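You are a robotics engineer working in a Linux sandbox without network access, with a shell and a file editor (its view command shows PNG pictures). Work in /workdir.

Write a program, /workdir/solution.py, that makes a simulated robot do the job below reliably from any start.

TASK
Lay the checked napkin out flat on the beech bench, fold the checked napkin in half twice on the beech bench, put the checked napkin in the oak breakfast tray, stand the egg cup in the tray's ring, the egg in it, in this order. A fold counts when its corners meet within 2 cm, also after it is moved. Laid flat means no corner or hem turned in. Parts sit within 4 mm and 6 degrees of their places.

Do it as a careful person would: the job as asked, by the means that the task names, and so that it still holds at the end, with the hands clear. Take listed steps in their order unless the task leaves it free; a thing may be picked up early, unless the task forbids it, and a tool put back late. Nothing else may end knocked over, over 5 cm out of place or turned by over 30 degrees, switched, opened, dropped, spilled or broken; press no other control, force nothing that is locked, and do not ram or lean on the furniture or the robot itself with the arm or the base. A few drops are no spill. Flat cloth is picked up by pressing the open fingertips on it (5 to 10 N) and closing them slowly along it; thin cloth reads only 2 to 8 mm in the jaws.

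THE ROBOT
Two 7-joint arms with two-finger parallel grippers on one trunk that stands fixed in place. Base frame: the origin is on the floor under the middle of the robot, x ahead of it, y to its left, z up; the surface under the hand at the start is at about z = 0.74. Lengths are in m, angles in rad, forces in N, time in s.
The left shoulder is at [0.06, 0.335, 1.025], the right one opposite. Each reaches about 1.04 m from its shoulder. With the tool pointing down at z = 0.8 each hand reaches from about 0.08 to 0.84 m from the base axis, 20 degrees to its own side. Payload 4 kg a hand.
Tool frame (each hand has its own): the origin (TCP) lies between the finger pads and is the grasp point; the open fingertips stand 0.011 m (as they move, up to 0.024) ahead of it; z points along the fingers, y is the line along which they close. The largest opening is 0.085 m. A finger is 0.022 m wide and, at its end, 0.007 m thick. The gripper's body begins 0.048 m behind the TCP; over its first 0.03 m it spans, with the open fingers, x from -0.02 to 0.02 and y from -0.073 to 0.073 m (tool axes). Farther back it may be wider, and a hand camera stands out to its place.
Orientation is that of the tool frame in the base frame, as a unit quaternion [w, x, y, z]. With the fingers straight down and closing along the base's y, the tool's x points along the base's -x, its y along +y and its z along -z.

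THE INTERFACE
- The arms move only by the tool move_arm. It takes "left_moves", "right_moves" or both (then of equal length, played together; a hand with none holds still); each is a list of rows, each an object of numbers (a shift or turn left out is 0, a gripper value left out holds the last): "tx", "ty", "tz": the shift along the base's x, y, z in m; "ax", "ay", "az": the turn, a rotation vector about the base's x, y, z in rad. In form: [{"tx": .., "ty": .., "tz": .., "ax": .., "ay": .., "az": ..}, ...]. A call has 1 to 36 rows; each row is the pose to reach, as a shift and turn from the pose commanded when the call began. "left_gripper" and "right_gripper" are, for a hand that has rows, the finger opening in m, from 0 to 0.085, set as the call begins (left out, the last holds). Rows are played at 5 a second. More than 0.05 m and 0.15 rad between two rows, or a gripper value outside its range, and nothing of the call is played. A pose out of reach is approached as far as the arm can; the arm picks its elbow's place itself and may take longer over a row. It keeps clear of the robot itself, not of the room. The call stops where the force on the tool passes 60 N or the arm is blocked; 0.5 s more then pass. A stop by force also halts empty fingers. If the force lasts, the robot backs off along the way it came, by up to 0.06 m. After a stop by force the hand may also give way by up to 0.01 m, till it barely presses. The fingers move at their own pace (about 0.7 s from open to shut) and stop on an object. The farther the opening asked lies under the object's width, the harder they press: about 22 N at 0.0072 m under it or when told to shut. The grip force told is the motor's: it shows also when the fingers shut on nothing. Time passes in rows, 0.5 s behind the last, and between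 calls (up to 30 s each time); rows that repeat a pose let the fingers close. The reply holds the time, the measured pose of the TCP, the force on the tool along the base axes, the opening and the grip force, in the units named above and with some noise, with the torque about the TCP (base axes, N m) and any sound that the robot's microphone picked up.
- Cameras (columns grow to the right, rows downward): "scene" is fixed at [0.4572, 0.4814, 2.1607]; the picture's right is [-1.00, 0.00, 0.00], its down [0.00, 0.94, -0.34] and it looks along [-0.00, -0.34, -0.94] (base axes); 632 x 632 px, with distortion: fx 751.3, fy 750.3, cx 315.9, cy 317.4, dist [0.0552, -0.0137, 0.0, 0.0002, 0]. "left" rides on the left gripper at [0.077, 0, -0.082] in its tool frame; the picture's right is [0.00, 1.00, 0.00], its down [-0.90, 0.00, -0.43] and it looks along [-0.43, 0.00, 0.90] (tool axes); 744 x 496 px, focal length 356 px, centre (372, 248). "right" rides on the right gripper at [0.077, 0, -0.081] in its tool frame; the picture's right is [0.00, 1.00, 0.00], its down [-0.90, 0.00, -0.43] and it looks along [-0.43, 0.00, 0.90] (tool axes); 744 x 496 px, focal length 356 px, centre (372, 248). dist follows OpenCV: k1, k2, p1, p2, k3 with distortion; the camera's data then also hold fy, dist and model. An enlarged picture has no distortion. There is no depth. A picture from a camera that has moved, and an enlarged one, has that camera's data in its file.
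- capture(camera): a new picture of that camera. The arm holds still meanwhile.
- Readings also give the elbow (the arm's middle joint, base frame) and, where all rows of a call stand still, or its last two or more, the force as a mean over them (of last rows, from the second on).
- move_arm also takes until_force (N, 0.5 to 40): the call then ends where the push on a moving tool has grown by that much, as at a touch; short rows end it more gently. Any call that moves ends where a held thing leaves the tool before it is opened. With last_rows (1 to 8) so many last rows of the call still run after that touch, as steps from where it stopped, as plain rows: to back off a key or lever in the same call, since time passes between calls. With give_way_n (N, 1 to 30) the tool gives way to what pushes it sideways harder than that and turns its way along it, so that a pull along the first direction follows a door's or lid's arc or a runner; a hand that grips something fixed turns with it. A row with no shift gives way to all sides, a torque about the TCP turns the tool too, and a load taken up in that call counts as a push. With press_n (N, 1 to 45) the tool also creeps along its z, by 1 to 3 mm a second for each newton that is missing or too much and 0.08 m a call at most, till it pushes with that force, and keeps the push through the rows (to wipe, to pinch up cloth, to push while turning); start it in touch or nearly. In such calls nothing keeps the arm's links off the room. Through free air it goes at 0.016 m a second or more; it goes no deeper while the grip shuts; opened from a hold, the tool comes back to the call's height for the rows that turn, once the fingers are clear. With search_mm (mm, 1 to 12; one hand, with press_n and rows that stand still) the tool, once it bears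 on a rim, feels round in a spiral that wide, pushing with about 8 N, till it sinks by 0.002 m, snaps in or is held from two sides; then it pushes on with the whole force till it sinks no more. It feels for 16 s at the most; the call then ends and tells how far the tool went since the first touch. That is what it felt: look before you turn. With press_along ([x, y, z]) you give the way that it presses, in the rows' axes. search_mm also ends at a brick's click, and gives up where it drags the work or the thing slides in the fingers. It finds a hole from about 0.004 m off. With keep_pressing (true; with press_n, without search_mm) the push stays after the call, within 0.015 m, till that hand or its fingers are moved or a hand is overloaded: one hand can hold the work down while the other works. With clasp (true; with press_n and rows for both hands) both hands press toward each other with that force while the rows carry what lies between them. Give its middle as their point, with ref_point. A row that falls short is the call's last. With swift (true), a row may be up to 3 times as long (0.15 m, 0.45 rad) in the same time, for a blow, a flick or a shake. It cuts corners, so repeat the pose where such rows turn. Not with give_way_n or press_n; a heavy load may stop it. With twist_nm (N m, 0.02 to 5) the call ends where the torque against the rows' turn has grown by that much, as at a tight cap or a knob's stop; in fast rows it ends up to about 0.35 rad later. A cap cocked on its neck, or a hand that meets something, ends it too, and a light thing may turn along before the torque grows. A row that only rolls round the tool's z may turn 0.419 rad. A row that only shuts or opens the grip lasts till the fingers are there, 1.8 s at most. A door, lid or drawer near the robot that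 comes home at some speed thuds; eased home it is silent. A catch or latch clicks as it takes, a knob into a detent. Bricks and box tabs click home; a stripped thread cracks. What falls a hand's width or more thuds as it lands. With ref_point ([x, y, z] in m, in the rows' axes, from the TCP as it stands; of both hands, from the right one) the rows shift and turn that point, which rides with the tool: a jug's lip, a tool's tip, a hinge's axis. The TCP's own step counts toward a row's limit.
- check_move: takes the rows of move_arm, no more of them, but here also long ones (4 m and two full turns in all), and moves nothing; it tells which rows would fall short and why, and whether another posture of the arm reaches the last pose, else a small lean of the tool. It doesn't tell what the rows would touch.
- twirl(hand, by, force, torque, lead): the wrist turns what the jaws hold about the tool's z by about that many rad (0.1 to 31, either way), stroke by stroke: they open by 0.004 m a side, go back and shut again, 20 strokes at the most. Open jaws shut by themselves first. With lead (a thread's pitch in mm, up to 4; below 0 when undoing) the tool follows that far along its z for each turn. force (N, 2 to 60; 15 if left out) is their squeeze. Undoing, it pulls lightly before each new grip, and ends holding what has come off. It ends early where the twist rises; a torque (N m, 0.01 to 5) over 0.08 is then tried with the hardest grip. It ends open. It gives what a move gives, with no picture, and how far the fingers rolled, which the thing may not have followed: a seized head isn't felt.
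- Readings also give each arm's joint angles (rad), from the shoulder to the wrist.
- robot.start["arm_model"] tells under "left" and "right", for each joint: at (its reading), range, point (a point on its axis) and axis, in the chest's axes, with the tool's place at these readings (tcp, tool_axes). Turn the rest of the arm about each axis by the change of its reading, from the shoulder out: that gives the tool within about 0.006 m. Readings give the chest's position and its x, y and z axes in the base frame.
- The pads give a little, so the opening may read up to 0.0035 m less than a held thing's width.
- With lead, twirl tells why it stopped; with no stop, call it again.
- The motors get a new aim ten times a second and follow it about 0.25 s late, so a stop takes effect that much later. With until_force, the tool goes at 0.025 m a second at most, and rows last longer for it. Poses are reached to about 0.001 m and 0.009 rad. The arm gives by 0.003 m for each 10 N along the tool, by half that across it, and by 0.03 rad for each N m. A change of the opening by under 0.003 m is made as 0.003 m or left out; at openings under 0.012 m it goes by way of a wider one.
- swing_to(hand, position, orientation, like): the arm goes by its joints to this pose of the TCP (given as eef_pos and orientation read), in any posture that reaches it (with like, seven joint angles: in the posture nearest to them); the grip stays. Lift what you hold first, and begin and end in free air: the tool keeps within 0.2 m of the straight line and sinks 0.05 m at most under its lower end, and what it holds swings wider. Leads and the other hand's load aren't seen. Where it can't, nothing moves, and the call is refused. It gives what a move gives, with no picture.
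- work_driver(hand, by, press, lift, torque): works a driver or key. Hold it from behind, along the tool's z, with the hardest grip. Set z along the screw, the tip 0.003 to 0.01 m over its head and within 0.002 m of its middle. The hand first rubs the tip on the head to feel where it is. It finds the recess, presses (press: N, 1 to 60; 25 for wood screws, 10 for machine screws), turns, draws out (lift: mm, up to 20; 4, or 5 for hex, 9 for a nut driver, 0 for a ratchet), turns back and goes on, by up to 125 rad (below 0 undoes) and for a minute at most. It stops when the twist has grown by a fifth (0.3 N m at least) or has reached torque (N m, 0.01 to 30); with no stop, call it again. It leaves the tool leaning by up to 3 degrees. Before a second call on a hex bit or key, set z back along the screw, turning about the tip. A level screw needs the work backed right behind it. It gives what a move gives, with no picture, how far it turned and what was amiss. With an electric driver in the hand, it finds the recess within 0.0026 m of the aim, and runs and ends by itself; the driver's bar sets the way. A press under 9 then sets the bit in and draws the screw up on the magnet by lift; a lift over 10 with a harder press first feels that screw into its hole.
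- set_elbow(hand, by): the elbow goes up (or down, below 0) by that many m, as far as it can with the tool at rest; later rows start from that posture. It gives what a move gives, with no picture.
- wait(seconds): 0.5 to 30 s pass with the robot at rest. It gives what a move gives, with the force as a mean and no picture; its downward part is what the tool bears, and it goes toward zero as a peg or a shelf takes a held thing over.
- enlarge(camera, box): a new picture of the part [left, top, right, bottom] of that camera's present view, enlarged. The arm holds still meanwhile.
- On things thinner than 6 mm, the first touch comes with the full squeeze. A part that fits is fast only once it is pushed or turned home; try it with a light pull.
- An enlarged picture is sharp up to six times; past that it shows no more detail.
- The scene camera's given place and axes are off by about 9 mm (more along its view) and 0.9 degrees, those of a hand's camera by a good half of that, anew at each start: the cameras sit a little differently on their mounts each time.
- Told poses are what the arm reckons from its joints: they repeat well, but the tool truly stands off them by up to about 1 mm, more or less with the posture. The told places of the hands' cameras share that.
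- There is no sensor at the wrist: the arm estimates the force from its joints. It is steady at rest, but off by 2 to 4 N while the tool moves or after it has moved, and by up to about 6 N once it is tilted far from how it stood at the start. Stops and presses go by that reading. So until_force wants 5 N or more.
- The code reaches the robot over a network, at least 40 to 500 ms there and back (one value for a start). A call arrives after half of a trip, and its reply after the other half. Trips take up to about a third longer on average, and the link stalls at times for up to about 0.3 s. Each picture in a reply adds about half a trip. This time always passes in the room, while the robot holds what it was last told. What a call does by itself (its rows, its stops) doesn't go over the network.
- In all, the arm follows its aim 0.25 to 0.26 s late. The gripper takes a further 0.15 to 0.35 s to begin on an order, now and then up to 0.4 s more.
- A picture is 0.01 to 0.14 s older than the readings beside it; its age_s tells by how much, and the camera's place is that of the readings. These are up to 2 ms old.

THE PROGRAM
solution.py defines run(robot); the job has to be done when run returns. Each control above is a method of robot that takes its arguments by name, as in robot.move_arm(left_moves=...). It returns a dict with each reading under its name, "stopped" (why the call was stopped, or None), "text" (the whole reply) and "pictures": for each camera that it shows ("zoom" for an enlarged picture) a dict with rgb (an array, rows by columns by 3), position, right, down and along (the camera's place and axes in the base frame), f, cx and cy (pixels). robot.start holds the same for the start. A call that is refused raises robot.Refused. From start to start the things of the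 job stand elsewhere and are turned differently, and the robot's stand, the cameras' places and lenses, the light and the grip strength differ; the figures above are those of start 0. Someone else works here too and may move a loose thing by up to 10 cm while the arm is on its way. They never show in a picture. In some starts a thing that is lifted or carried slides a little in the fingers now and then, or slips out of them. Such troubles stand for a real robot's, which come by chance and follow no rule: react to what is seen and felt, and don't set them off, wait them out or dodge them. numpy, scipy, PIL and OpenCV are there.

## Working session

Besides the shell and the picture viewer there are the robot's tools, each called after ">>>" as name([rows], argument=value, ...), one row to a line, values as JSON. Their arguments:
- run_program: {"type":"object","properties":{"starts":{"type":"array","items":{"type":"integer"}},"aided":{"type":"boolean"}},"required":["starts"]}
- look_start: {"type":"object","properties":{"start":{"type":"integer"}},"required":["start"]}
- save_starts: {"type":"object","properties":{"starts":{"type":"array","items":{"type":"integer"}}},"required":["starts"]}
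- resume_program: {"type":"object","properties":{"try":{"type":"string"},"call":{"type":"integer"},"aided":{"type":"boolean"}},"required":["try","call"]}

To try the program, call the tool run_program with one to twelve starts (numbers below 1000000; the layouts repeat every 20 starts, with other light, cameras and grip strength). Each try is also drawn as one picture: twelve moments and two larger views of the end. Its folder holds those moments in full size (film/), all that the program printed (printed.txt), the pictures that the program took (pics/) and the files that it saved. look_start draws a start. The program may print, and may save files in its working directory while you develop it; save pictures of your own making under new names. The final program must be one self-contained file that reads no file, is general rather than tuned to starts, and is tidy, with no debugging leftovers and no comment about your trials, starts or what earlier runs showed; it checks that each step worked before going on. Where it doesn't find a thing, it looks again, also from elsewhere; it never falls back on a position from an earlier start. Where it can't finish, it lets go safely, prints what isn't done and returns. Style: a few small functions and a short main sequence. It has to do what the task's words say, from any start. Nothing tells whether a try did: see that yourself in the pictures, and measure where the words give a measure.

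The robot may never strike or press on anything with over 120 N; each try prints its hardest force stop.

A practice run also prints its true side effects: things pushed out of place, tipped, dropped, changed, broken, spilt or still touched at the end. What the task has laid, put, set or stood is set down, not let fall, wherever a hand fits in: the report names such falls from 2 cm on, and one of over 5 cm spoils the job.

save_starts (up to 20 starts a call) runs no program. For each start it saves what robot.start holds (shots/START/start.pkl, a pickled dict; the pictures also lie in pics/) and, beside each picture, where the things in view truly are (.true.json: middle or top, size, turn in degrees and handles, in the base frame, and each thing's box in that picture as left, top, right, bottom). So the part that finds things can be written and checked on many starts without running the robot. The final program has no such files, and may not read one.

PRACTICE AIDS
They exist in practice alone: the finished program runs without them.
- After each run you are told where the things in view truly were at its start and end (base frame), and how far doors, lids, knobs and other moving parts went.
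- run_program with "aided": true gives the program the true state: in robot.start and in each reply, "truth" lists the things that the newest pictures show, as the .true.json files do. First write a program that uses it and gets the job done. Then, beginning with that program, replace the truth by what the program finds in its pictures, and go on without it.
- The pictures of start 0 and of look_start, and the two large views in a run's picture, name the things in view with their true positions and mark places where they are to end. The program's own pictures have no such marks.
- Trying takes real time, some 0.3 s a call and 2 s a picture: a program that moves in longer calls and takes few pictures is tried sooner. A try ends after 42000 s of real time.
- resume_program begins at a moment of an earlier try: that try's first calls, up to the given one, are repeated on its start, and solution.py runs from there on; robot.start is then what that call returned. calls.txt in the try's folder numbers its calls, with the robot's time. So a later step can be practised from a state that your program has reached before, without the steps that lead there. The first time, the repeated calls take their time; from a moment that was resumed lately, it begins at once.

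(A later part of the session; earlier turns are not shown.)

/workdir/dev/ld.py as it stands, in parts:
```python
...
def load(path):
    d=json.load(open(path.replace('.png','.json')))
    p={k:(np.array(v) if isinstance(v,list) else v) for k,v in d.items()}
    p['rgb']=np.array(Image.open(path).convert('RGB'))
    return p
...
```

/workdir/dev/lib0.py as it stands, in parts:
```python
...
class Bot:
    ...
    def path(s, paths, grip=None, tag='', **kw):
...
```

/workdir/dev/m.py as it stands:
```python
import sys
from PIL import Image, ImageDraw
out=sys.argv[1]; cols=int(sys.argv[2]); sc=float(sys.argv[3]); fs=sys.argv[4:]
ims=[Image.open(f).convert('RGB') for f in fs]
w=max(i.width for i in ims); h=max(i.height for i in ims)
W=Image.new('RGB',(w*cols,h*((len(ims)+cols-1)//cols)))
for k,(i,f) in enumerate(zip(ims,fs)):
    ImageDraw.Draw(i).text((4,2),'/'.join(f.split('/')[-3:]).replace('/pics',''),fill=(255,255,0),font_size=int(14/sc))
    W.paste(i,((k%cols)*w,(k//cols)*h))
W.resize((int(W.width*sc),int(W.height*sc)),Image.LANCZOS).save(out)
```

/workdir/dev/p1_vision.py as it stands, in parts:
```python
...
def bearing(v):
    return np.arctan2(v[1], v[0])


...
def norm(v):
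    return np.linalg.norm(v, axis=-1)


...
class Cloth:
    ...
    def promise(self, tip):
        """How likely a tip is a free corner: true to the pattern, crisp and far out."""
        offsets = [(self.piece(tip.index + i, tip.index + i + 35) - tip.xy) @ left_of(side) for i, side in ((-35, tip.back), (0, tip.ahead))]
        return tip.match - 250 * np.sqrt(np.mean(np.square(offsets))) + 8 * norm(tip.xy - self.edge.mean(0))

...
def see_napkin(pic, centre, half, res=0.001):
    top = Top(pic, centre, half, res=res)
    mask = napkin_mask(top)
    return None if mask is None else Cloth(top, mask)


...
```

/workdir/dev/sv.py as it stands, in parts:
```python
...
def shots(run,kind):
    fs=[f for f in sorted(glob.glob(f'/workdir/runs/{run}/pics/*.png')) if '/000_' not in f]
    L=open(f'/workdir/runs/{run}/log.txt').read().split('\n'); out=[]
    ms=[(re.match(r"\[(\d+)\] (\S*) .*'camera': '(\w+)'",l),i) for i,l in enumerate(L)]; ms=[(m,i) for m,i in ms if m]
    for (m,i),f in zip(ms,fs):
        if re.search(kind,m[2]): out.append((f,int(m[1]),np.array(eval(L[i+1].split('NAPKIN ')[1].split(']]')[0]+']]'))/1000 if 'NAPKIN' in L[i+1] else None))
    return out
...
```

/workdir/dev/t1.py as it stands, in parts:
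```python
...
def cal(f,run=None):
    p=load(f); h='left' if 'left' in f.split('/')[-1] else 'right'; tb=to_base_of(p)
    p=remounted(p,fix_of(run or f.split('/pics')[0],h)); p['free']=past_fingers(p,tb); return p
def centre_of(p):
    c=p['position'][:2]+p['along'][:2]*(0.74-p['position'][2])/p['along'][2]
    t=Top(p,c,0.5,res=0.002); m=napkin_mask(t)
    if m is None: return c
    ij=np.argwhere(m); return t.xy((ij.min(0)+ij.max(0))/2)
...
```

View /tmp/a.png

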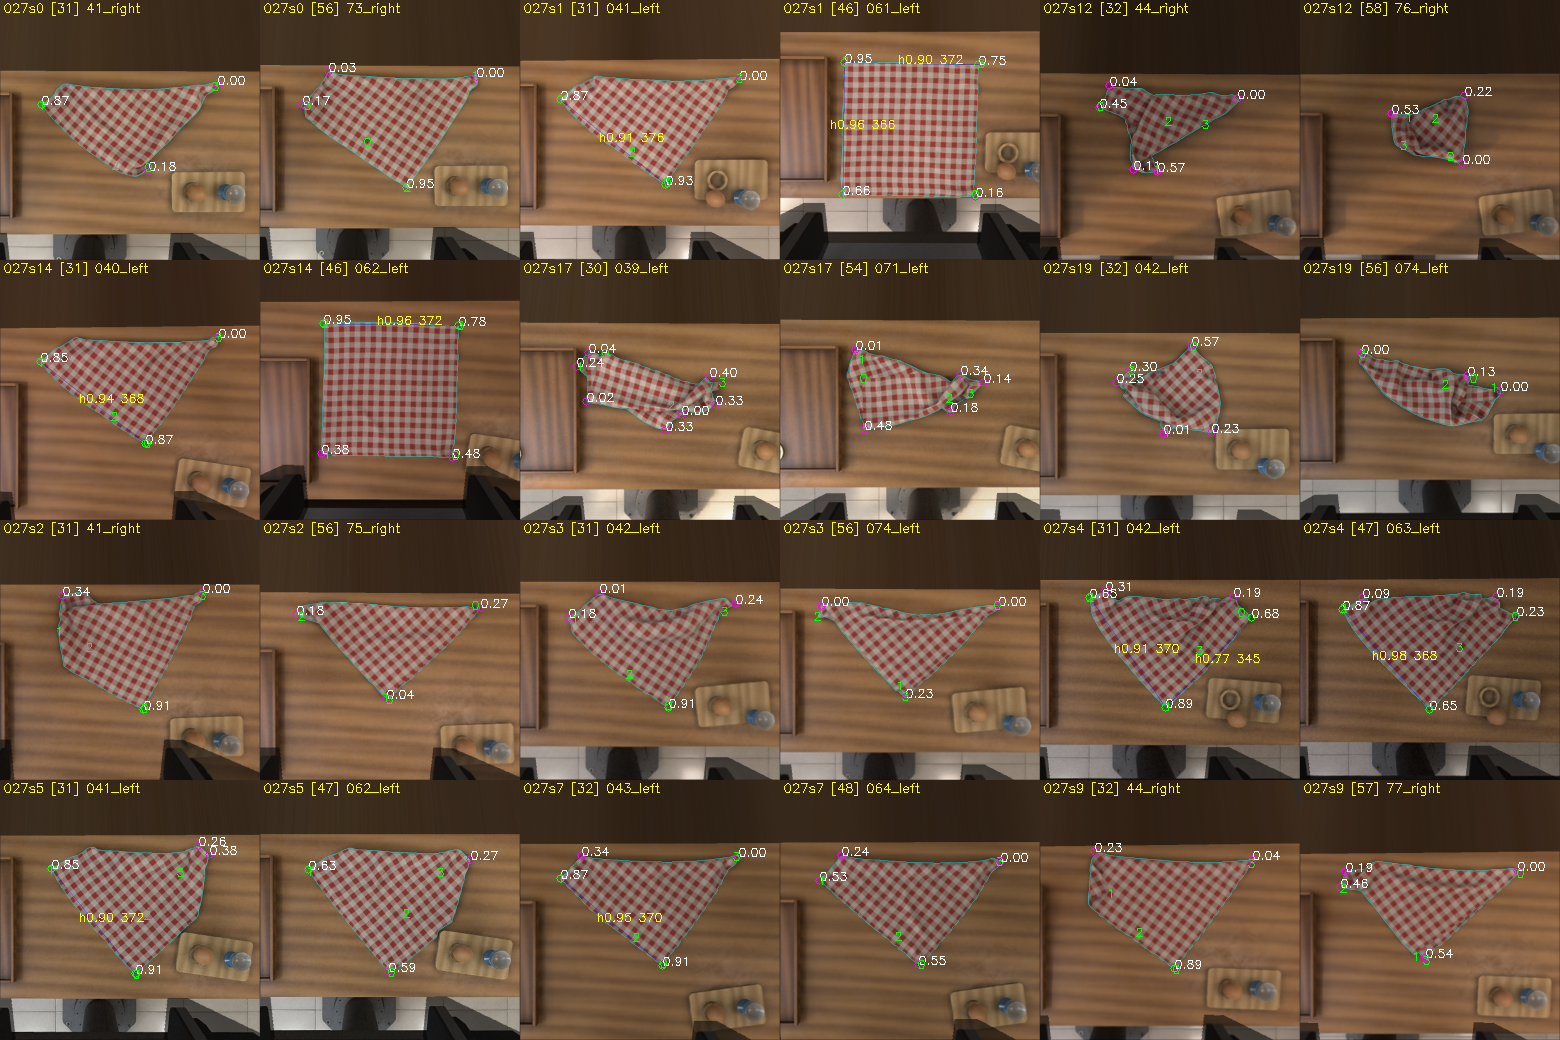

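```bash
cd /workdir; for s in 1 14 7 5 4; do echo == $s; grep -E 'survey|seen|^\[.*>|END|spreading' runs/027_start$s/printed.txt | cut -c1-230 | head -24; done; grep -h -o '"lies_open": [^,]*' shots/*/pics/000_scene.true.json | sort | uniq -c; python3 -c "
import json;print([t for t in json.load(open('shots/14/pics/000_scene.true.json'))['things'] if 'napkin' in t['name']])"
```

```text
== 1
[6] t=12.7 survey [[692, -161, 741], [765, -231, 741], [700, -305, 741], [517, -113, 741]] sides [181, 101, 98, 265] max 275 0.31 0.797
   seen whole=True area=0.310 tips=[([751, -289], 0.23), ([781, -154], 0.22), ([517, -113], 0.87)]
[6] t=12.7 > open_out [[692, -161, 741], [765, -231, 741], [700, -305, 741], [517, -113, 741]] sides [181, 101, 98, 265] max 275 0.31 0.797
[31] t=69.9 survey [[401, -60, 745], [635, 234, 741], [484, 37, 741], [689, -260, 757]] sides [351, 376, 248, 361] max 497 0.58 0.771
   seen whole=True area=0.565 tips=[([395, -60], 0.93), ([687, -264], 0.0), ([631, 233], 0.87)]
[31] t=69.9 > hang_flat [[401, -60, 745], [635, 234, 741], [484, 37, 741], [689, -260, 757]] sides [351, 376, 248, 361] max 497 0.58 0.771
[46] t=104.4 survey [[292, -109, 742], [295, 256, 743], [663, 251, 741], [656, -124, 741]] sides [364, 365, 368, 375] max 524 0.97 0.75
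   seen whole=True area=0.942 tips=[([291, 255], 0.65), ([288, -112], 0.19), ([652, -121], 0.77), ([658, 251], 0.95)] sides=[368, 365, 372, 367] hems=[-0.23, 0.77, 0.87, 0.97]
[46] t=104.4 > smooth [[292, -109, 742], [295, 256, 743], [663, 251, 741], [656, -124, 741]] sides [364, 365, 368, 375] max 524 0.97 0.75
[53] t=119.3 survey [[277, -111, 729], [278, 259, 740], [653, 248, 741], [643, -126, 741]] sides [367, 370, 375, 374] max 531 0.99 0.747
   seen whole=True area=1.011 tips=[([250, 41], 0.51), ([236, -6], 0.01), ([639, -124], 0.76), ([648, 248], 0.95), ([270, 279], 0.0)]
[53] t=119.3 > hang_flat [[277, -111, 729], [278, 259, 740], [653, 248, 741], [643, -126, 741]] sides [367, 370, 375, 374] max 531 0.99 0.747
spreading: a hand fell short of its place
[63] t=143.2 > set_down [[237, -120, 780], [238, 247, 773], [264, 255, 1112], [261, -109, 1117]] sides [338, 367, 340, 364] max 502 0.1 1.128
END a hand fell short of its place
== 14
[6] t=12.1 survey [[608, -276, 745], [680, -346, 743], [608, -473, 741], [411, -302, 741]] sides [199, 100, 146, 261] max 273 0.3 0.801
   seen whole=True area=0.293 tips=[([450, -440], 0.14), ([564, -483], 0.0), ([612, -486], 0.05), ([679, -283], 0.06), ([588, -254], 0.24), ([412, -302], 0.72)]
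[6] t=12.1 > open_out [[608, -276, 745], [680, -346, 743], [608, -473, 741], [411, -302, 741]] sides [199, 100, 146, 261] max 273 0.3 0.801
[31] t=64.7 survey [[410, -104, 747], [635, 189, 741], [486, -14, 741], [703, -300, 758]] sides [353, 369, 252, 359] max 494 0.57 0.773
   seen whole=True area=0.558 tips=[([703, -305], 0.0), ([635, 189], 0.85), ([409, -102], 0.87)]
[31] t=64.7 > hang_flat [[410, -104, 747], [635, 189, 741], [486, -14, 741], [703, -300, 758]] sides [353, 369, 252, 359] max 494 0.57 0.773
[46] t=101.1 survey [[308, -151, 754], [312, 204, 741], [674, 208, 741], [669, -164, 747]] sides [361, 355, 362, 372] max 513 0.97 0.754
   seen whole=True area=0.940 tips=[([312, 217], 0.4), ([303, -146], 0.47), ([668, -163], 0.79), ([673, 210], 0.95)] sides=[364, 365, 372, 361] hems=[0.11, 0.78, 0.95, 0.97]
[46] t=101.1 > smooth [[308, -151, 754], [312, 204, 741], [674, 208, 741], [669, -164, 747]] sides [361, 355, 362, 372] max 513 0.97 0.754
[53] t=115.2 survey [[285, -164, 748], [287, 203, 741], [655, 209, 741], [656, -165, 747]] sides [371, 367, 368, 374] max 525 0.99 0.749
   seen whole=True area=0.957 tips=[([285, 216], 0.77), ([280, -162], 0.88), ([655, -163], 0.77), ([655, 210], 0.95)] sides=[378, 375, 374, 370] hems=[0.7, 0.78, 0.95, 0.98]
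[53] t=115.2 > fold_once [[285, -164, 748], [287, 203, 741], [655, 209, 741], [656, -165, 747]] sides [371, 367, 368, 374] max 525 0.99 0.749
[68] t=146.8 survey [[364, -156, 749], [367, 213, 741], [369, 220, 741], [365, -157, 741]] sides [8, 369, 7, 377] max 377 0.51 0.75
   seen whole=True area=0.486 tips=[([355, 227], 0.54), ([360, -154], 0.91), ([548, -154], 0.54), ([551, 223], 0.32)] sides=[381, 188, 377, 196] hems=[0.39, 0.96, 0.4, 0.93]
[68] t=146.8 > fold_again [[364, -156, 749], [367, 213, 741], [369, 220, 741], [365, -157, 741]] sides [8, 369, 7, 377] max 377 0.51 0.75
[83] t=182.7 survey [[329, 39, 744], [362, 46, 744], [404, 31, 742], [431, 9, 743]] sides [106, 34, 45, 35] max 106 0.28 0.775
   seen whole=True area=0.275 tips=[([327, 44], 0.81), ([437, 7], 0.08), ([529, 209], 0.28), ([351, 224], 0.23)]
== 7
[6] t=11.7 survey [[624, -159, 741], [690, -226, 741], [589, -291, 740], [450, -105, 741]] sides [182, 94, 120, 232] max 269 0.28 0.797
   seen whole=True area=0.272 tips=[([703, -170], 0.19), ([664, -134], 0.01), ([630, -108], 0.34), ([450, -102], 0.65)]
[6] t=11.7 > open_out [[624, -159, 741], [690, -226, 741], [589, -291, 740], [450, -105, 741]] sides [182, 94, 120, 232] max 269 0.28 0.797
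[32] t=76.1 survey [[402, -54, 747], [638, 230, 741], [474, 20, 741], [698, -257, 758]] sides [359, 369, 266, 357] max 491 0.58 0.77
   seen whole=True area=0.560 tips=[([700, -267], 0.0), ([699, 169], 0.34), ([636, 226], 0.88), ([396, -55], 0.91)]
[32] t=76.1 > hang_flat [[402, -54, 747], [638, 230, 741], [474, 20, 741], [698, -257, 758]] sides [359, 369, 266, 357] max 491 0.58 0.77
spreading: stopped in row 3 (left hand): the held thing left the tool; the commanded pose is now the measured one
[41] t=94.4 > set_down [[406, -53, 777], [629, 230, 741], [474, 20, 743], [680, -261, 750]] sides [345, 362, 261, 348] max 494 0.57 0.777
[48] t=106.9 survey [[397, -44, 750], [628, 230, 741], [474, 21, 741], [680, -261, 750]] sides [357, 358, 260, 349] max 494 0.58 0.771
   seen whole=True area=0.567 tips=[([680, -267], 0.0), ([698, 173], 0.24), ([627, 234], 0.53), ([394, -41], 0.57)]
[48] t=106.9 > open_out [[397, -44, 750], [628, 230, 741], [474, 21, 741], [680, -261, 750]] sides [357, 358, 260, 349] max 494 0.58 0.771
spreading: a pinch took no cloth
[57] t=128.0 > set_down [[393, -33, 748], [631, 238, 741], [474, 22, 741], [679, -258, 749]] sides [364, 361, 267, 347] max 498 0.58 0.771
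[61] t=137.1 survey [[393, -33, 748], [631, 238, 741], [474, 22, 741], [679, -258, 749]] sides [364, 361, 267, 347] max 498 0.58 0.771
   seen whole=True area=0.571 tips=[([392, -30], 0.71), ([679, -264], 0.0), ([697, 177], 0.18), ([632, 243], 0.76)]
[61] t=137.1 > hang_flat [[393, -33, 748], [631, 238, 741], [474, 22, 741], [679, -258, 749]] sides [364, 361, 267, 347] max 498 0.58 0.771
[76] t=170.8 survey [[298, -99, 755], [296, 252, 747], [661, 252, 741], [652, -118, 744]] sides [355, 351, 365, 370] max 513 0.96 0.755
   seen whole=True area=0.936 tips=[([291, 264], 0.1), ([290, -98], 0.3), ([648, -122], 0.81), ([658, 250], 0.95)] sides=[362, 359, 372, 368] hems=[-0.47, 0.67, 0.91, 0.95]
[76] t=170.8 > smooth [[298, -99, 755], [296, 252, 747], [661, 252, 741], [652, -118, 744]] sides [355, 351, 365, 370] max 513 0.96 0.755
[83] t=185.1 survey [[266, -116, 747], [274, 255, 741], [646, 247, 741], [638, -123, 744]] sides [372, 371, 372, 370] max 526 0.99 0.747
   seen whole=True area=0.954 tips=[([270, 259], 0.89), ([262, -117], 0.77), ([635, -126], 0.8), ([643, 244], 0.95)] sides=[375, 373, 371, 374] hems=[0.66, 0.83, 0.93, 0.96]
[83] t=185.1 > fold_once [[266, -116, 747], [274, 255, 741], [646, 247, 741], [638, -123, 744]] sides [372, 371, 372, 370] max 526 0.99 0.747
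[98] t=216.8 survey [[372, -110, 748], [366, 262, 744], [367, 258, 742], [384, -117, 741]] sides [16, 372, 5, 375] max 379 0.51 0.756
   seen whole=True area=0.490 tips=[([358, 269], 0.86), ([368, -114], 0.51), ([552, -104], 0.59), ([548, 268], 0.46)] sides=[383, 184, 372, 190] hems=[0.78, 0.45, 0.19, 0.97]
== 5
[6] t=12.1 survey [[713, -241, 741], [757, -342, 742], [645, -369, 741], [580, -162, 741]] sides [155, 110, 115, 217] max 252 0.27 0.796
   seen whole=True area=0.265 tips=[([704, -371], 0.23), ([580, -154], 0.09), ([513, -236], 0.02)]
[6] t=12.1 > open_out [[713, -241, 741], [757, -342, 742], [645, -369, 741], [580, -162, 741]] sides [155, 110, 115, 217] max 252 0.27 0.796
[31] t=67.7 survey [[356, -91, 747], [646, 145, 741], [519, -121, 741], [637, -213, 741]] sides [306, 374, 295, 150] max 374 0.66 0.772
   seen whole=True area=0.653 tips=[([687, -299], 0.37), ([647, 140], 0.85), ([356, -93], 0.9)]
[31] t=67.7 > hang_flat [[356, -91, 747], [646, 145, 741], [519, -121, 741], [637, -213, 741]] sides [306, 374, 295, 150] max 374 0.66 0.772
spreading: stopped in row 3 (left hand): the held thing left the tool; the commanded pose is now the measured one
[40] t=86.2 > set_down [[362, -89, 777], [637, 145, 741], [519, -120, 741], [633, -214, 741]] sides [301, 363, 290, 148] max 363 0.65 0.777
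[47] t=99.5 survey [[355, -80, 751], [636, 145, 741], [519, -120, 741], [633, -214, 741]] sides [309, 360, 290, 148] max 360 0.66 0.772
   seen whole=True area=0.655 tips=[([666, -303], 0.26), ([639, 147], 0.63), ([356, -76], 0.58)]
[47] t=99.5 > open_out [[355, -80, 751], [636, 145, 741], [519, -120, 741], [633, -214, 741]] sides [309, 360, 290, 148] max 360 0.66 0.772
[72] t=156.8 survey [[482, -22, 741], [662, -304, 751], [400, -104, 741], [627, 132, 741]] sides [212, 335, 330, 327] max 438 0.57 0.772
   seen whole=True area=0.568 tips=[([676, -316], 0.0), ([610, 154], 0.1), ([399, -107], 0.95)]
[72] t=156.8 > open_out [[482, -22, 741], [662, -304, 751], [400, -104, 741], [627, 132, 741]] sides [212, 335, 330, 327] max 438 0.57 0.772
[97] t=222.2 survey [[653, 173, 741], [485, -32, 756], [701, -317, 741], [485, -58, 741]] sides [286, 265, 358, 337] max 492 0.49 0.758
   seen whole=True area=0.474 tips=[([697, -318], 0.17), ([677, 187], 0.58)]
[97] t=222.2 > open_out [[653, 173, 741], [485, -32, 756], [701, -317, 741], [485, -58, 741]] sides [286, 265, 358, 337] max 492 0.49 0.758
[122] t=283.2 survey [[662, -321, 756], [435, -141, 744], [604, 174, 749], [525, -27, 743]] sides [325, 290, 358, 216] max 498 0.57 0.768
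   seen whole=True area=0.554 tips=[([436, -153], 0.03), ([672, -334], 0.0), ([717, 74], 0.12), ([608, 176], 0.63)]
[122] t=283.2 > open_out [[662, -321, 756], [435, -141, 744], [604, 174, 749], [525, -27, 743]] sides [325, 290, 358, 216] max 498 0.57 0.768
END time limit
== 4
[6] t=12.3 survey [[682, -119, 741], [749, -199, 747], [635, -222, 764], [526, -49, 743]] sides [171, 105, 118, 206] max 269 0.21 0.829
   seen whole=True area=0.209 tips=[([678, -249], 0.47), ([732, -223], 0.21), ([763, -127], 0.15), ([676, -60], 0.54), ([516, -55], 0.0)]
[6] t=12.3 > open_out [[682, -119, 741], [749, -199, 747], [635, -222, 764], [526, -49, 743]] sides [171, 105, 118, 206] max 269 0.21 0.829
[31] t=77.0 survey [[650, -183, 741], [390, 21, 746], [693, 235, 741], [545, -66, 742]] sides [157, 331, 371, 335] max 420 0.57 0.775
   seen whole=True area=0.565 tips=[([635, -215], 0.7), ([692, -164], 0.2), ([710, 190], 0.3), ([691, 234], 0.66), ([386, 23], 0.89)]
[31] t=77.0 > hang_flat [[650, -183, 741], [390, 21, 746], [693, 235, 741], [545, -66, 742]] sides [157, 331, 371, 335] max 420 0.57 0.775
spreading: a pinch took no cloth
[40] t=95.3 > set_down [[634, -214, 769], [389, 9, 749], [654, 254, 741], [546, -66, 743]] sides [174, 332, 361, 338] max 469 0.62 0.778
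[47] t=108.6 survey [[632, -222, 741], [389, 9, 749], [654, 254, 741], [546, -66, 743]] sides [178, 335, 361, 338] max 477 0.63 0.771
   seen whole=True area=0.609 tips=[([370, 9], 0.7), ([633, -230], 0.21), ([685, -174], 0.21), ([683, 197], 0.1), ([650, 252], 0.88)]
[47] t=108.6 > hang_flat [[632, -222, 741], [389, 9, 749], [654, 254, 741], [546, -66, 743]] sides [178, 335, 361, 338] max 477 0.63 0.771
spreading: a hand fell short of its place
[60] t=138.5 > set_down [[667, -28, 752], [306, -48, 753], [309, 314, 741], [619, 300, 741]] sides [332, 362, 362, 310] max 495 0.89 0.765
[64] t=147.2 survey [[667, -28, 752], [306, -48, 753], [309, 314, 741], [619, 300, 741]] sides [332, 362, 362, 310] max 495 0.89 0.765
   seen whole=True area=0.869 tips=[([303, 323], 0.28), ([294, -53], 0.76), ([664, -37], 0.66), ([612, 317], 0.38)] sides=[376, 370, 358, 309] hems=[-0.34, 0.81, 0.42, -0.88]
[64] t=147.2 > hang_flat [[667, -28, 752], [306, -48, 753], [309, 314, 741], [619, 300, 741]] sides [332, 362, 362, 310] max 495 0.89 0.765
spreading: a hand fell short of its place
[74] t=168.4 > set_down [[301, 281, 1123], [244, -48, 1136], [218, -103, 791], [280, 250, 762]] sides [363, 334, 350, 360] max 514 0.12 1.139
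END a hand fell short of its place
      2 "lies_open": 0.21
      1 "lies_open": 0.23
      2 "lies_open": 0.26
      6 "lies_open": 0.27
      3 "lies_open": 0.28
      3 "lies_open": 0.3
      3 "lies_open": 0.31
[{'name': 'checked napkin', 'centre': [0.579, -0.349, 0.758], 'corners': [[0.411, -0.302, 0.741], [0.456, -0.434, 0.755], [0.675, -0.376, 0.742], [0.666, -0.282, 0.741]], 'top_z': 0.801, 'own_corners': [[0.608, -0.276, 0.745], [0.68, -0.346, 0.743], [0.608, -0.473, 0.741], [0.411, -0.302, 0.741]], 'lies_open': 0.3, 'box': [140, 133, 279, 238]}]
```

```bash
cd /workdir; N=0,1 SZ=330 python3 dev/sv.py 4 0.22 'survey' $(ls runs | grep '^027'); cat > /tmp/q.py <<'E'
import sys; sys.path.insert(0,'/workdir/dev')
from sv import *
for run in sorted(os.listdir('/workdir/runs')):
    if not run.startswith('027'): continue
    f,n,K=shots(run,'survey')[0]; p=cal(f); c=see_napkin(p,centre_of(p),0.36)
    print(run,[(int(norm(t.xy-K[3,:2])*1000),round(float(t.match),2),round(float(c.promise(t)),2),int(np.degrees(bearing(t.xy-c.edge.mean(0)))),int(1000*norm(t.xy-c.edge.mean(0)))) for t in c.tips])
E
python3 /tmp/q.py; for s in 12 17 19; do echo == $s; head -9 runs/027_start$s/printed.txt | tail -6 | cut -c1-220; done
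```

```text
027_start0 [(263, 0.19, 0.66, -74, 119), (145, 0.13, 0.47, 49, 88), (4, 0.81, 1.8, 123, 147), (86, 0.12, 0.98, 156, 137)]
027_start1 [(291, 0.23, 0.75, -40, 138), (266, 0.22, 0.86, 18, 142), (1, 0.87, 1.88, 146, 154)]
027_start12 [(74, 0.05, 1.0, -177, 134), (257, 0.07, 0.47, -41, 120), (266, 0.4, 0.76, -17, 128), (240, 0.37, 0.87, 25, 131), (132, 0.06, 0.23, 82, 79), (5, 0.7, 1.6, 153, 141)]
027_start14 [(142, 0.14, 0.79, -150, 128), (237, 0.0, -0.49, -88, 109), (273, 0.04, 0.1, -64, 123), (267, 0.06, 0.87, 38, 150), (182, 0.26, 0.76, 77, 123), (0, 0.72, 1.75, 154, 165)]
027_start17 [(172, 0.5, 0.53, -140, 79), (212, 0.09, 0.39, -109, 89), (256, 0.09, 0.59, -77, 113), (280, 0.14, 0.76, -50, 132), (171, 0.11, 0.45, 36, 86), (2, 0.48, 1.49, 125, 151)]
027_start19 [(120, 0.27, 1.16, -173, 133), (282, 0.01, 0.84, -68, 138), (275, 0.25, 0.43, -33, 125), (261, 0.14, 0.75, -5, 124), (234, 0.09, 0.94, 28, 136), (3, 0.58, 1.59, 138, 151)]
027_start2 [(102, 0.22, 0.97, 179, 126), (249, 0.18, 0.77, 12, 139), (2, 0.92, 1.89, 135, 146)]
027_start3 [(120, 0.42, 1.23, -165, 139), (275, 0.09, 0.6, -20, 136), (252, 0.39, 1.2, 19, 142), (5, 0.26, 1.19, 144, 147)]
027_start4 [(252, 0.48, 1.32, -71, 118), (271, 0.22, 0.67, -43, 126), (249, 0.11, 0.52, 4, 121), (150, 0.53, 1.05, 65, 84), (11, 0.0, -0.86, 146, 149)]
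027_start5 [(242, 0.21, 0.55, -65, 117), (141, 0.09, 0.53, 50, 104), (7, 0.1, 0.74, 123, 131), (100, 0.02, 1.0, 168, 142)]
027_start7 [(260, 0.2, 0.91, 11, 136), (214, 0.09, 0.37, 33, 113), (179, 0.31, 0.7, 56, 107), (3, 0.65, 1.65, 141, 152)]
027_start9 [(266, 0.37, 0.84, -59, 121), (7, 0.25, 1.11, 122, 150)]
== 12
   seen whole=True area=0.222 tips=[([482, -383], 0.05), ([702, -456], 0.11), ([741, -415], 0.41), ([735, -320], 0.36), ([626, -298], 0.09), ([491, -313], 0.7)]
[7] t=21.3 > open_out [[654, -327, 740], [739, -393, 741], [658, -468, 747], [494, -309, 741]] sides [161, 108, 111, 229] max 259 0.23 0.805
[32] t=78.6 survey [[649, 90, 742], [474, -70, 744], [607, -100, 741], [597, -202, 741]] sides [297, 237, 136, 102] max 297 0.3 0.776
   seen whole=True area=0.297 tips=[([468, -72], 0.56), ([670, -294], 0.0), ([704, 60], 0.04), ([645, 87], 0.46), ([474, -6], 0.09)]
[32] t=78.6 > open_out [[649, 90, 742], [474, -70, 744], [607, -100, 741], [597, -202, 741]] sides [297, 237, 136, 102] max 297 0.3 0.776
spreading: a pinch took no cloth
== 17
   seen whole=True area=0.204 tips=[([641, -321], 0.5), ([671, -354], 0.08), ([727, -380], 0.1), ([785, -371], 0.17), ([773, -218], 0.1), ([614, -147], 0.49)]
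[6] t=11.9 > open_out [[746, -262, 741], [788, -345, 765], [657, -344, 747], [614, -151, 741]] sides [172, 96, 132, 198] max 262 0.21 0.821
spreading: a hand fell short of its place
[25] t=57.4 > set_down [[694, -104, 787], [666, -40, 742], [602, -218, 741], [636, -430, 814]] sides [332, 83, 189, 227] max 398 0.29 0.822
[30] t=67.2 survey [[663, 171, 762], [627, 239, 753], [518, -13, 741], [582, -153, 747]] sides [334, 77, 275, 154] max 395 0.33 0.794
   seen whole=True area=0.311 tips=[([447, 0], 0.34), ([519, -138], 0.32), ([591, -115], 0.0), ([666, 214], 0.04), ([624, 246], 0.24), ([527, 220], 0.01)]
== 19
   seen whole=True area=0.299 tips=[([533, -243], 0.29), ([716, -357], 0.01), ([771, -296], 0.25), ([791, -241], 0.12), ([786, -163], 0.08), ([553, -127], 0.56)]
[6] t=12.7 > open_out [[708, -175, 740], [768, -281, 754], [668, -316, 741], [555, -125, 742]] sides [161, 123, 107, 222] max 264 0.3 0.799
  [25] ['pinch', 'lift', 'go'] stopped in row 3 (left hand): the held thing left the tool; the commanded pose is now the measured one []
spreading: stopped in row 3 (left hand): the held thing left the tool; the commanded pose is now the measured one
[25] t=55.6 > set_down [[699, -175, 741], [477, -4, 742], [639, -129, 741], [639, -439, 809]] sides [279, 280, 205, 317] max 469 0.39 0.809
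[32] t=72.8 survey [[698, -26, 745], [458, 46, 742], [623, -43, 748], [631, 146, 741]] sides [185, 251, 188, 189] max 251 0.29 0.792
```

View /tmp/a.png

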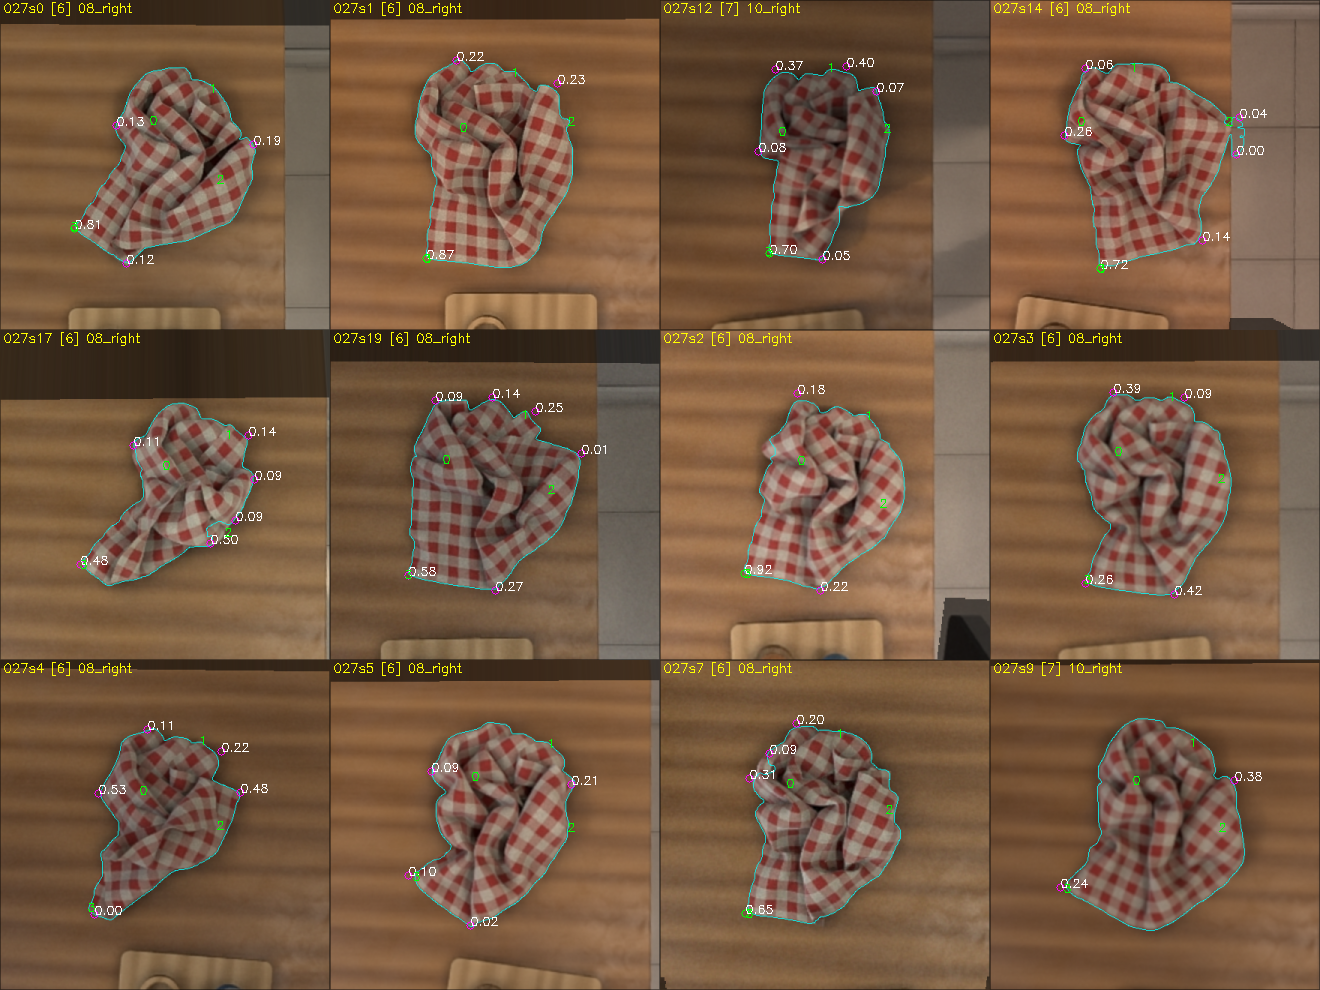

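```bash
cd /workdir; for r in 028 029 030 031 032; do echo == $r; cut -c1-260 runs/${r}_start14/printed.txt | grep -v seen | tail -11; done
```

```text
== 028
0 {'left': (array([0.54784397, 0.03387165]), array([-0.99995398,  0.00959408])), 'right': (array([0.36137111, 0.03603125]), array([0.99994217, 0.0107543 ]))}
press [[0, 0], [0, 0], [0, 0], [0, 0]] [(0.043, 0.7636, 8.7, [-0.08, -0.16]), (0.0427, 0.7642, 8.9, [0.07, 0.51])]
0.032 [[0, 0], [0, 0], [0, 0], [0, 0]] [(0.0329, 0.7646, 6.7, [0.02, -0.17]), (0.0329, 0.7647, 8.0, [0.01, 0.5])]
0.022 [[0, 1], [0, -1], [0, 0], [0, 1]] [(0.0227, 0.7648, 7.8, [-0.01, -0.21]), (0.0227, 0.7652, 7.1, [0.11, 0.28])]
0.012 [[1, 9], [-1, -4], [-2, -4], [2, 7]] [(0.0115, 0.7648, 7.1, [0.05, -0.12]), (0.0129, 0.7654, 8.1, [0.14, 0.2])]
shut [[3, 6], [-1, -4], [-2, -3], [5, 4]] [(0.0032, 0.7656, 2.0, [0.3, 0.15]), (0.0021, 0.7679, -0.3, [-0.05, 0.26])]
up [[5, 11], [-2, -8], [-2, -2], [7, 4]] [(0.0021, 0.7951, -0.4, [0.28, -0.07]), (0.0021, 0.7979, -0.7, [0.26, 0.14])]
[33] t=188.4 survey [[381, 19, 749], [358, 87, 749], [450, 86, 741], [503, -31, 741]] sides [132, 72, 92, 128] max 187 0.3 0.789
[33] t=188.4 fold 2 [423, 40, 745] [[-42, -21, 4], [-65, 47, 4], [27, 46, -4], [80, -71, -4]] max 187 0.3 0.789 
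== 029
1 {'left': (array([0.54790474, 0.03407633]), array([-0.99995286,  0.00970928])), 'right': (array([0.3614358 , 0.03627623]), array([0.99994833, 0.0101653 ]))}
0.055 [[-2, 18], [0, -12], [0, -12], [-2, 18]] [(0.0563, 0.7611, 9.0, [0.07, -0.05]), (0.0556, 0.762, 11.2, [0.22, 0.3])]
0.032 [[-4, 31], [1, -25], [0, -24], [-4, 31]] [(0.0318, 0.7648, 8.2, [0.15, -0.17]), (0.0308, 0.7657, 10.5, [0.3, 0.28])]
rise [[-3, 31], [-3, -28], [-4, -27], [-3, 30]] [(0.0315, 0.7648, 2.4, [0.35, 0.08]), (0.0304, 0.7661, 1.4, [0.18, 0.31])]
0.018 [[4, 30], [-4, -34], [-5, -33], [4, 29]] [(0.0175, 0.7656, 4.0, [0.28, 0.08]), (0.0175, 0.7668, 0.9, [0.17, 0.24])]
0.005 [[4, 32], [4, -38], [4, -36], [5, 30]] [(0.0038, 0.7657, 4.8, [0.09, -0.01]), (0.0105, 0.7666, 2.6, [0.14, 0.28])]
up [[3, 40], [2, -45], [3, -37], [4, 39]] [(0.0035, 0.7944, -1.8, [0.1, 0.16]), (0.0101, 0.7963, -1.1, [0.15, 0.18])]
[31] t=185.3 survey [[367, 31, 747], [348, 77, 741], [441, -4, 746], [452, 11, 747]] sides [87, 50, 123, 19] max 123 0.26 0.792
[31] t=185.3 fold 2 [402, 29, 745] [[-35, 2, 2], [-54, 48, -4], [39, -33, 1], [50, -18, 2]] max 123 0.26 0.792 
== 030
2 {'left': (array([0.5479604 , 0.03407258]), array([-0.99994949,  0.01005032])), 'right': (array([0.36144264, 0.0362432 ]), array([0.99995833, 0.00912865]))}
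press [[0, 0], [0, 0], [0, 0], [0, 0]] [(0.043, 0.7647, 7.4, [-0.03, -0.22]), (0.0427, 0.7654, 8.5, [-0.04, 0.56])]
0.03 [[0, 0], [0, 0], [0, 0], [0, 0]] [(0.0308, 0.7657, 6.5, [0.17, -0.23]), (0.0308, 0.7661, 8.6, [-0.03, 0.5])]
0.018 [[0, 2], [0, -2], [-1, -1], [0, 2]] [(0.0185, 0.7655, 7.5, [0.06, 0.07]), (0.0185, 0.7661, 7.2, [0.13, 0.2])]
0.008 [[-1, 6], [-1, -6], [-2, -5], [-1, 7]] [(0.0088, 0.7649, 8.0, [0.26, -0.2]), (0.008, 0.7657, 5.9, [0.2, 0.28])]
0.0 [[-2, 7], [-1, -8], [-2, -7], [-1, 9]] [(0.0032, 0.7646, 6.7, [0.45, 0.25]), (0.0021, 0.7655, 7.5, [0.17, 0.23])]
up [[-1, 10], [0, -11], [-1, -7], [0, 7]] [(0.0028, 0.7907, -0.8, [0.13, 0.0]), (0.0021, 0.7919, -0.2, [0.15, 0.3])]
[30] t=179.9 survey [[369, 16, 750], [353, 88, 744], [452, 109, 742], [434, 21, 745]] sides [65, 74, 101, 90] max 125 0.29 0.793
[30] t=179.9 fold 2 [402, 58, 745] [[-33, -42, 5], [-49, 30, -1], [50, 50, -3], [32, -37, 0]] max 125 0.29 0.793 
== 031
[4] t=116.6 > fold_once [[285, -164, 748], [287, 203, 741], [655, 209, 741], [656, -165, 747]] sides [371, 367, 368, 374] max 525 0.99 0.749
[19] t=150.4 survey [[362, -154, 748], [375, 215, 742], [368, 223, 741], [364, -155, 741]] sides [7, 369, 11, 378] max 378 0.5 0.755
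[19] t=150.4 fold 1 [367, 32, 743] [[-5, -186, 5], [8, 183, -1], [1, 191, -2], [-3, -187, -2]] max 378 0.5 0.755 
3 {'left': (array([0.54721789, 0.03304986]), array([-0.99994171, -0.01079691])), 'right': (array([0.36047303, 0.03593604]), array([0.99998038, 0.00626415]))}
0.037 [[-2, 11], [-3, -8], [-2, -8], [-1, 10]] [(0.0364, 0.7649, 11.4, [-0.16, -0.14]), (0.0381, 0.7652, 10.4, [0.15, 0.29])]
0.018 [[-1, 20], [-4, -20], [-4, -20], [-1, 19]] [(0.0175, 0.7662, 8.0, [-0.05, -0.14]), (0.0171, 0.7668, 8.7, [0.18, 0.22])]
0.0 [[1, 29], [-16, -32], [-16, -31], [1, 25]] [(0.0032, 0.7661, 8.0, [-0.31, -0.06]), (0.0035, 0.7664, 10.0, [0.24, 0.26])]
up [[10, 24], [-20, -38], [-20, -37], [11, 20]] [(0.0028, 0.791, -1.0, [-0.09, -0.11]), (0.0032, 0.7924, -0.7, [0.21, 0.21])]
[40] t=187.1 survey [[365, 18, 753], [339, 46, 746], [338, 33, 745], [378, 5, 742]] sides [21, 39, 13, 49] max 57 0.28 0.757
[40] t=187.1 fold 2 [355, 26, 746] [[10, -8, 6], [-16, 20, -1], [-17, 8, -2], [23, -20, -5]] max 57 0.28 0.757 
== 032
  File "<frozen runpy>", line 203, in _run_module_as_main
  File "<frozen runpy>", line 88, in _run_code
  File "solution.py", line 868, in run
    cloth = see_napkin(arms.look('left'), (0.44, 0.07), 0.2); O, d = closed_corner(cloth); print(k, O, d); rel('before'); h = 'left'
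                                                                     ~~~~~~~~~~~~~^^^^^^^
  File "solution.py", line 856, in closed_corner
    box = cv2.boxPoints(cv2.minAreaRect(cloth.edge.astype(np.float32))); c = box.mean(0)
                                        ^^^^^^^^^^
AttributeError: 'NoneType' object has no attribute 'edge'
```

```bash
cd /workdir; ls runs/031_start14/pics | grep png | tr '\n' ' '; python3 dev/m.py /tmp/a.png 2 0.8 $(ls runs/031_start14/pics/*zoom.png | sed -n '1,6p')
```

```text
072_left.png 074_left.png 075_right.png 076_left.png 079_left.png 080_right.png 095_left.png 101_zoom.png 102_zoom.png 104_zoom.png 105_zoom.png 108_zoom.png 109_zoom.png 111_zoom.png 112_zoom.png 119_left.png 
```

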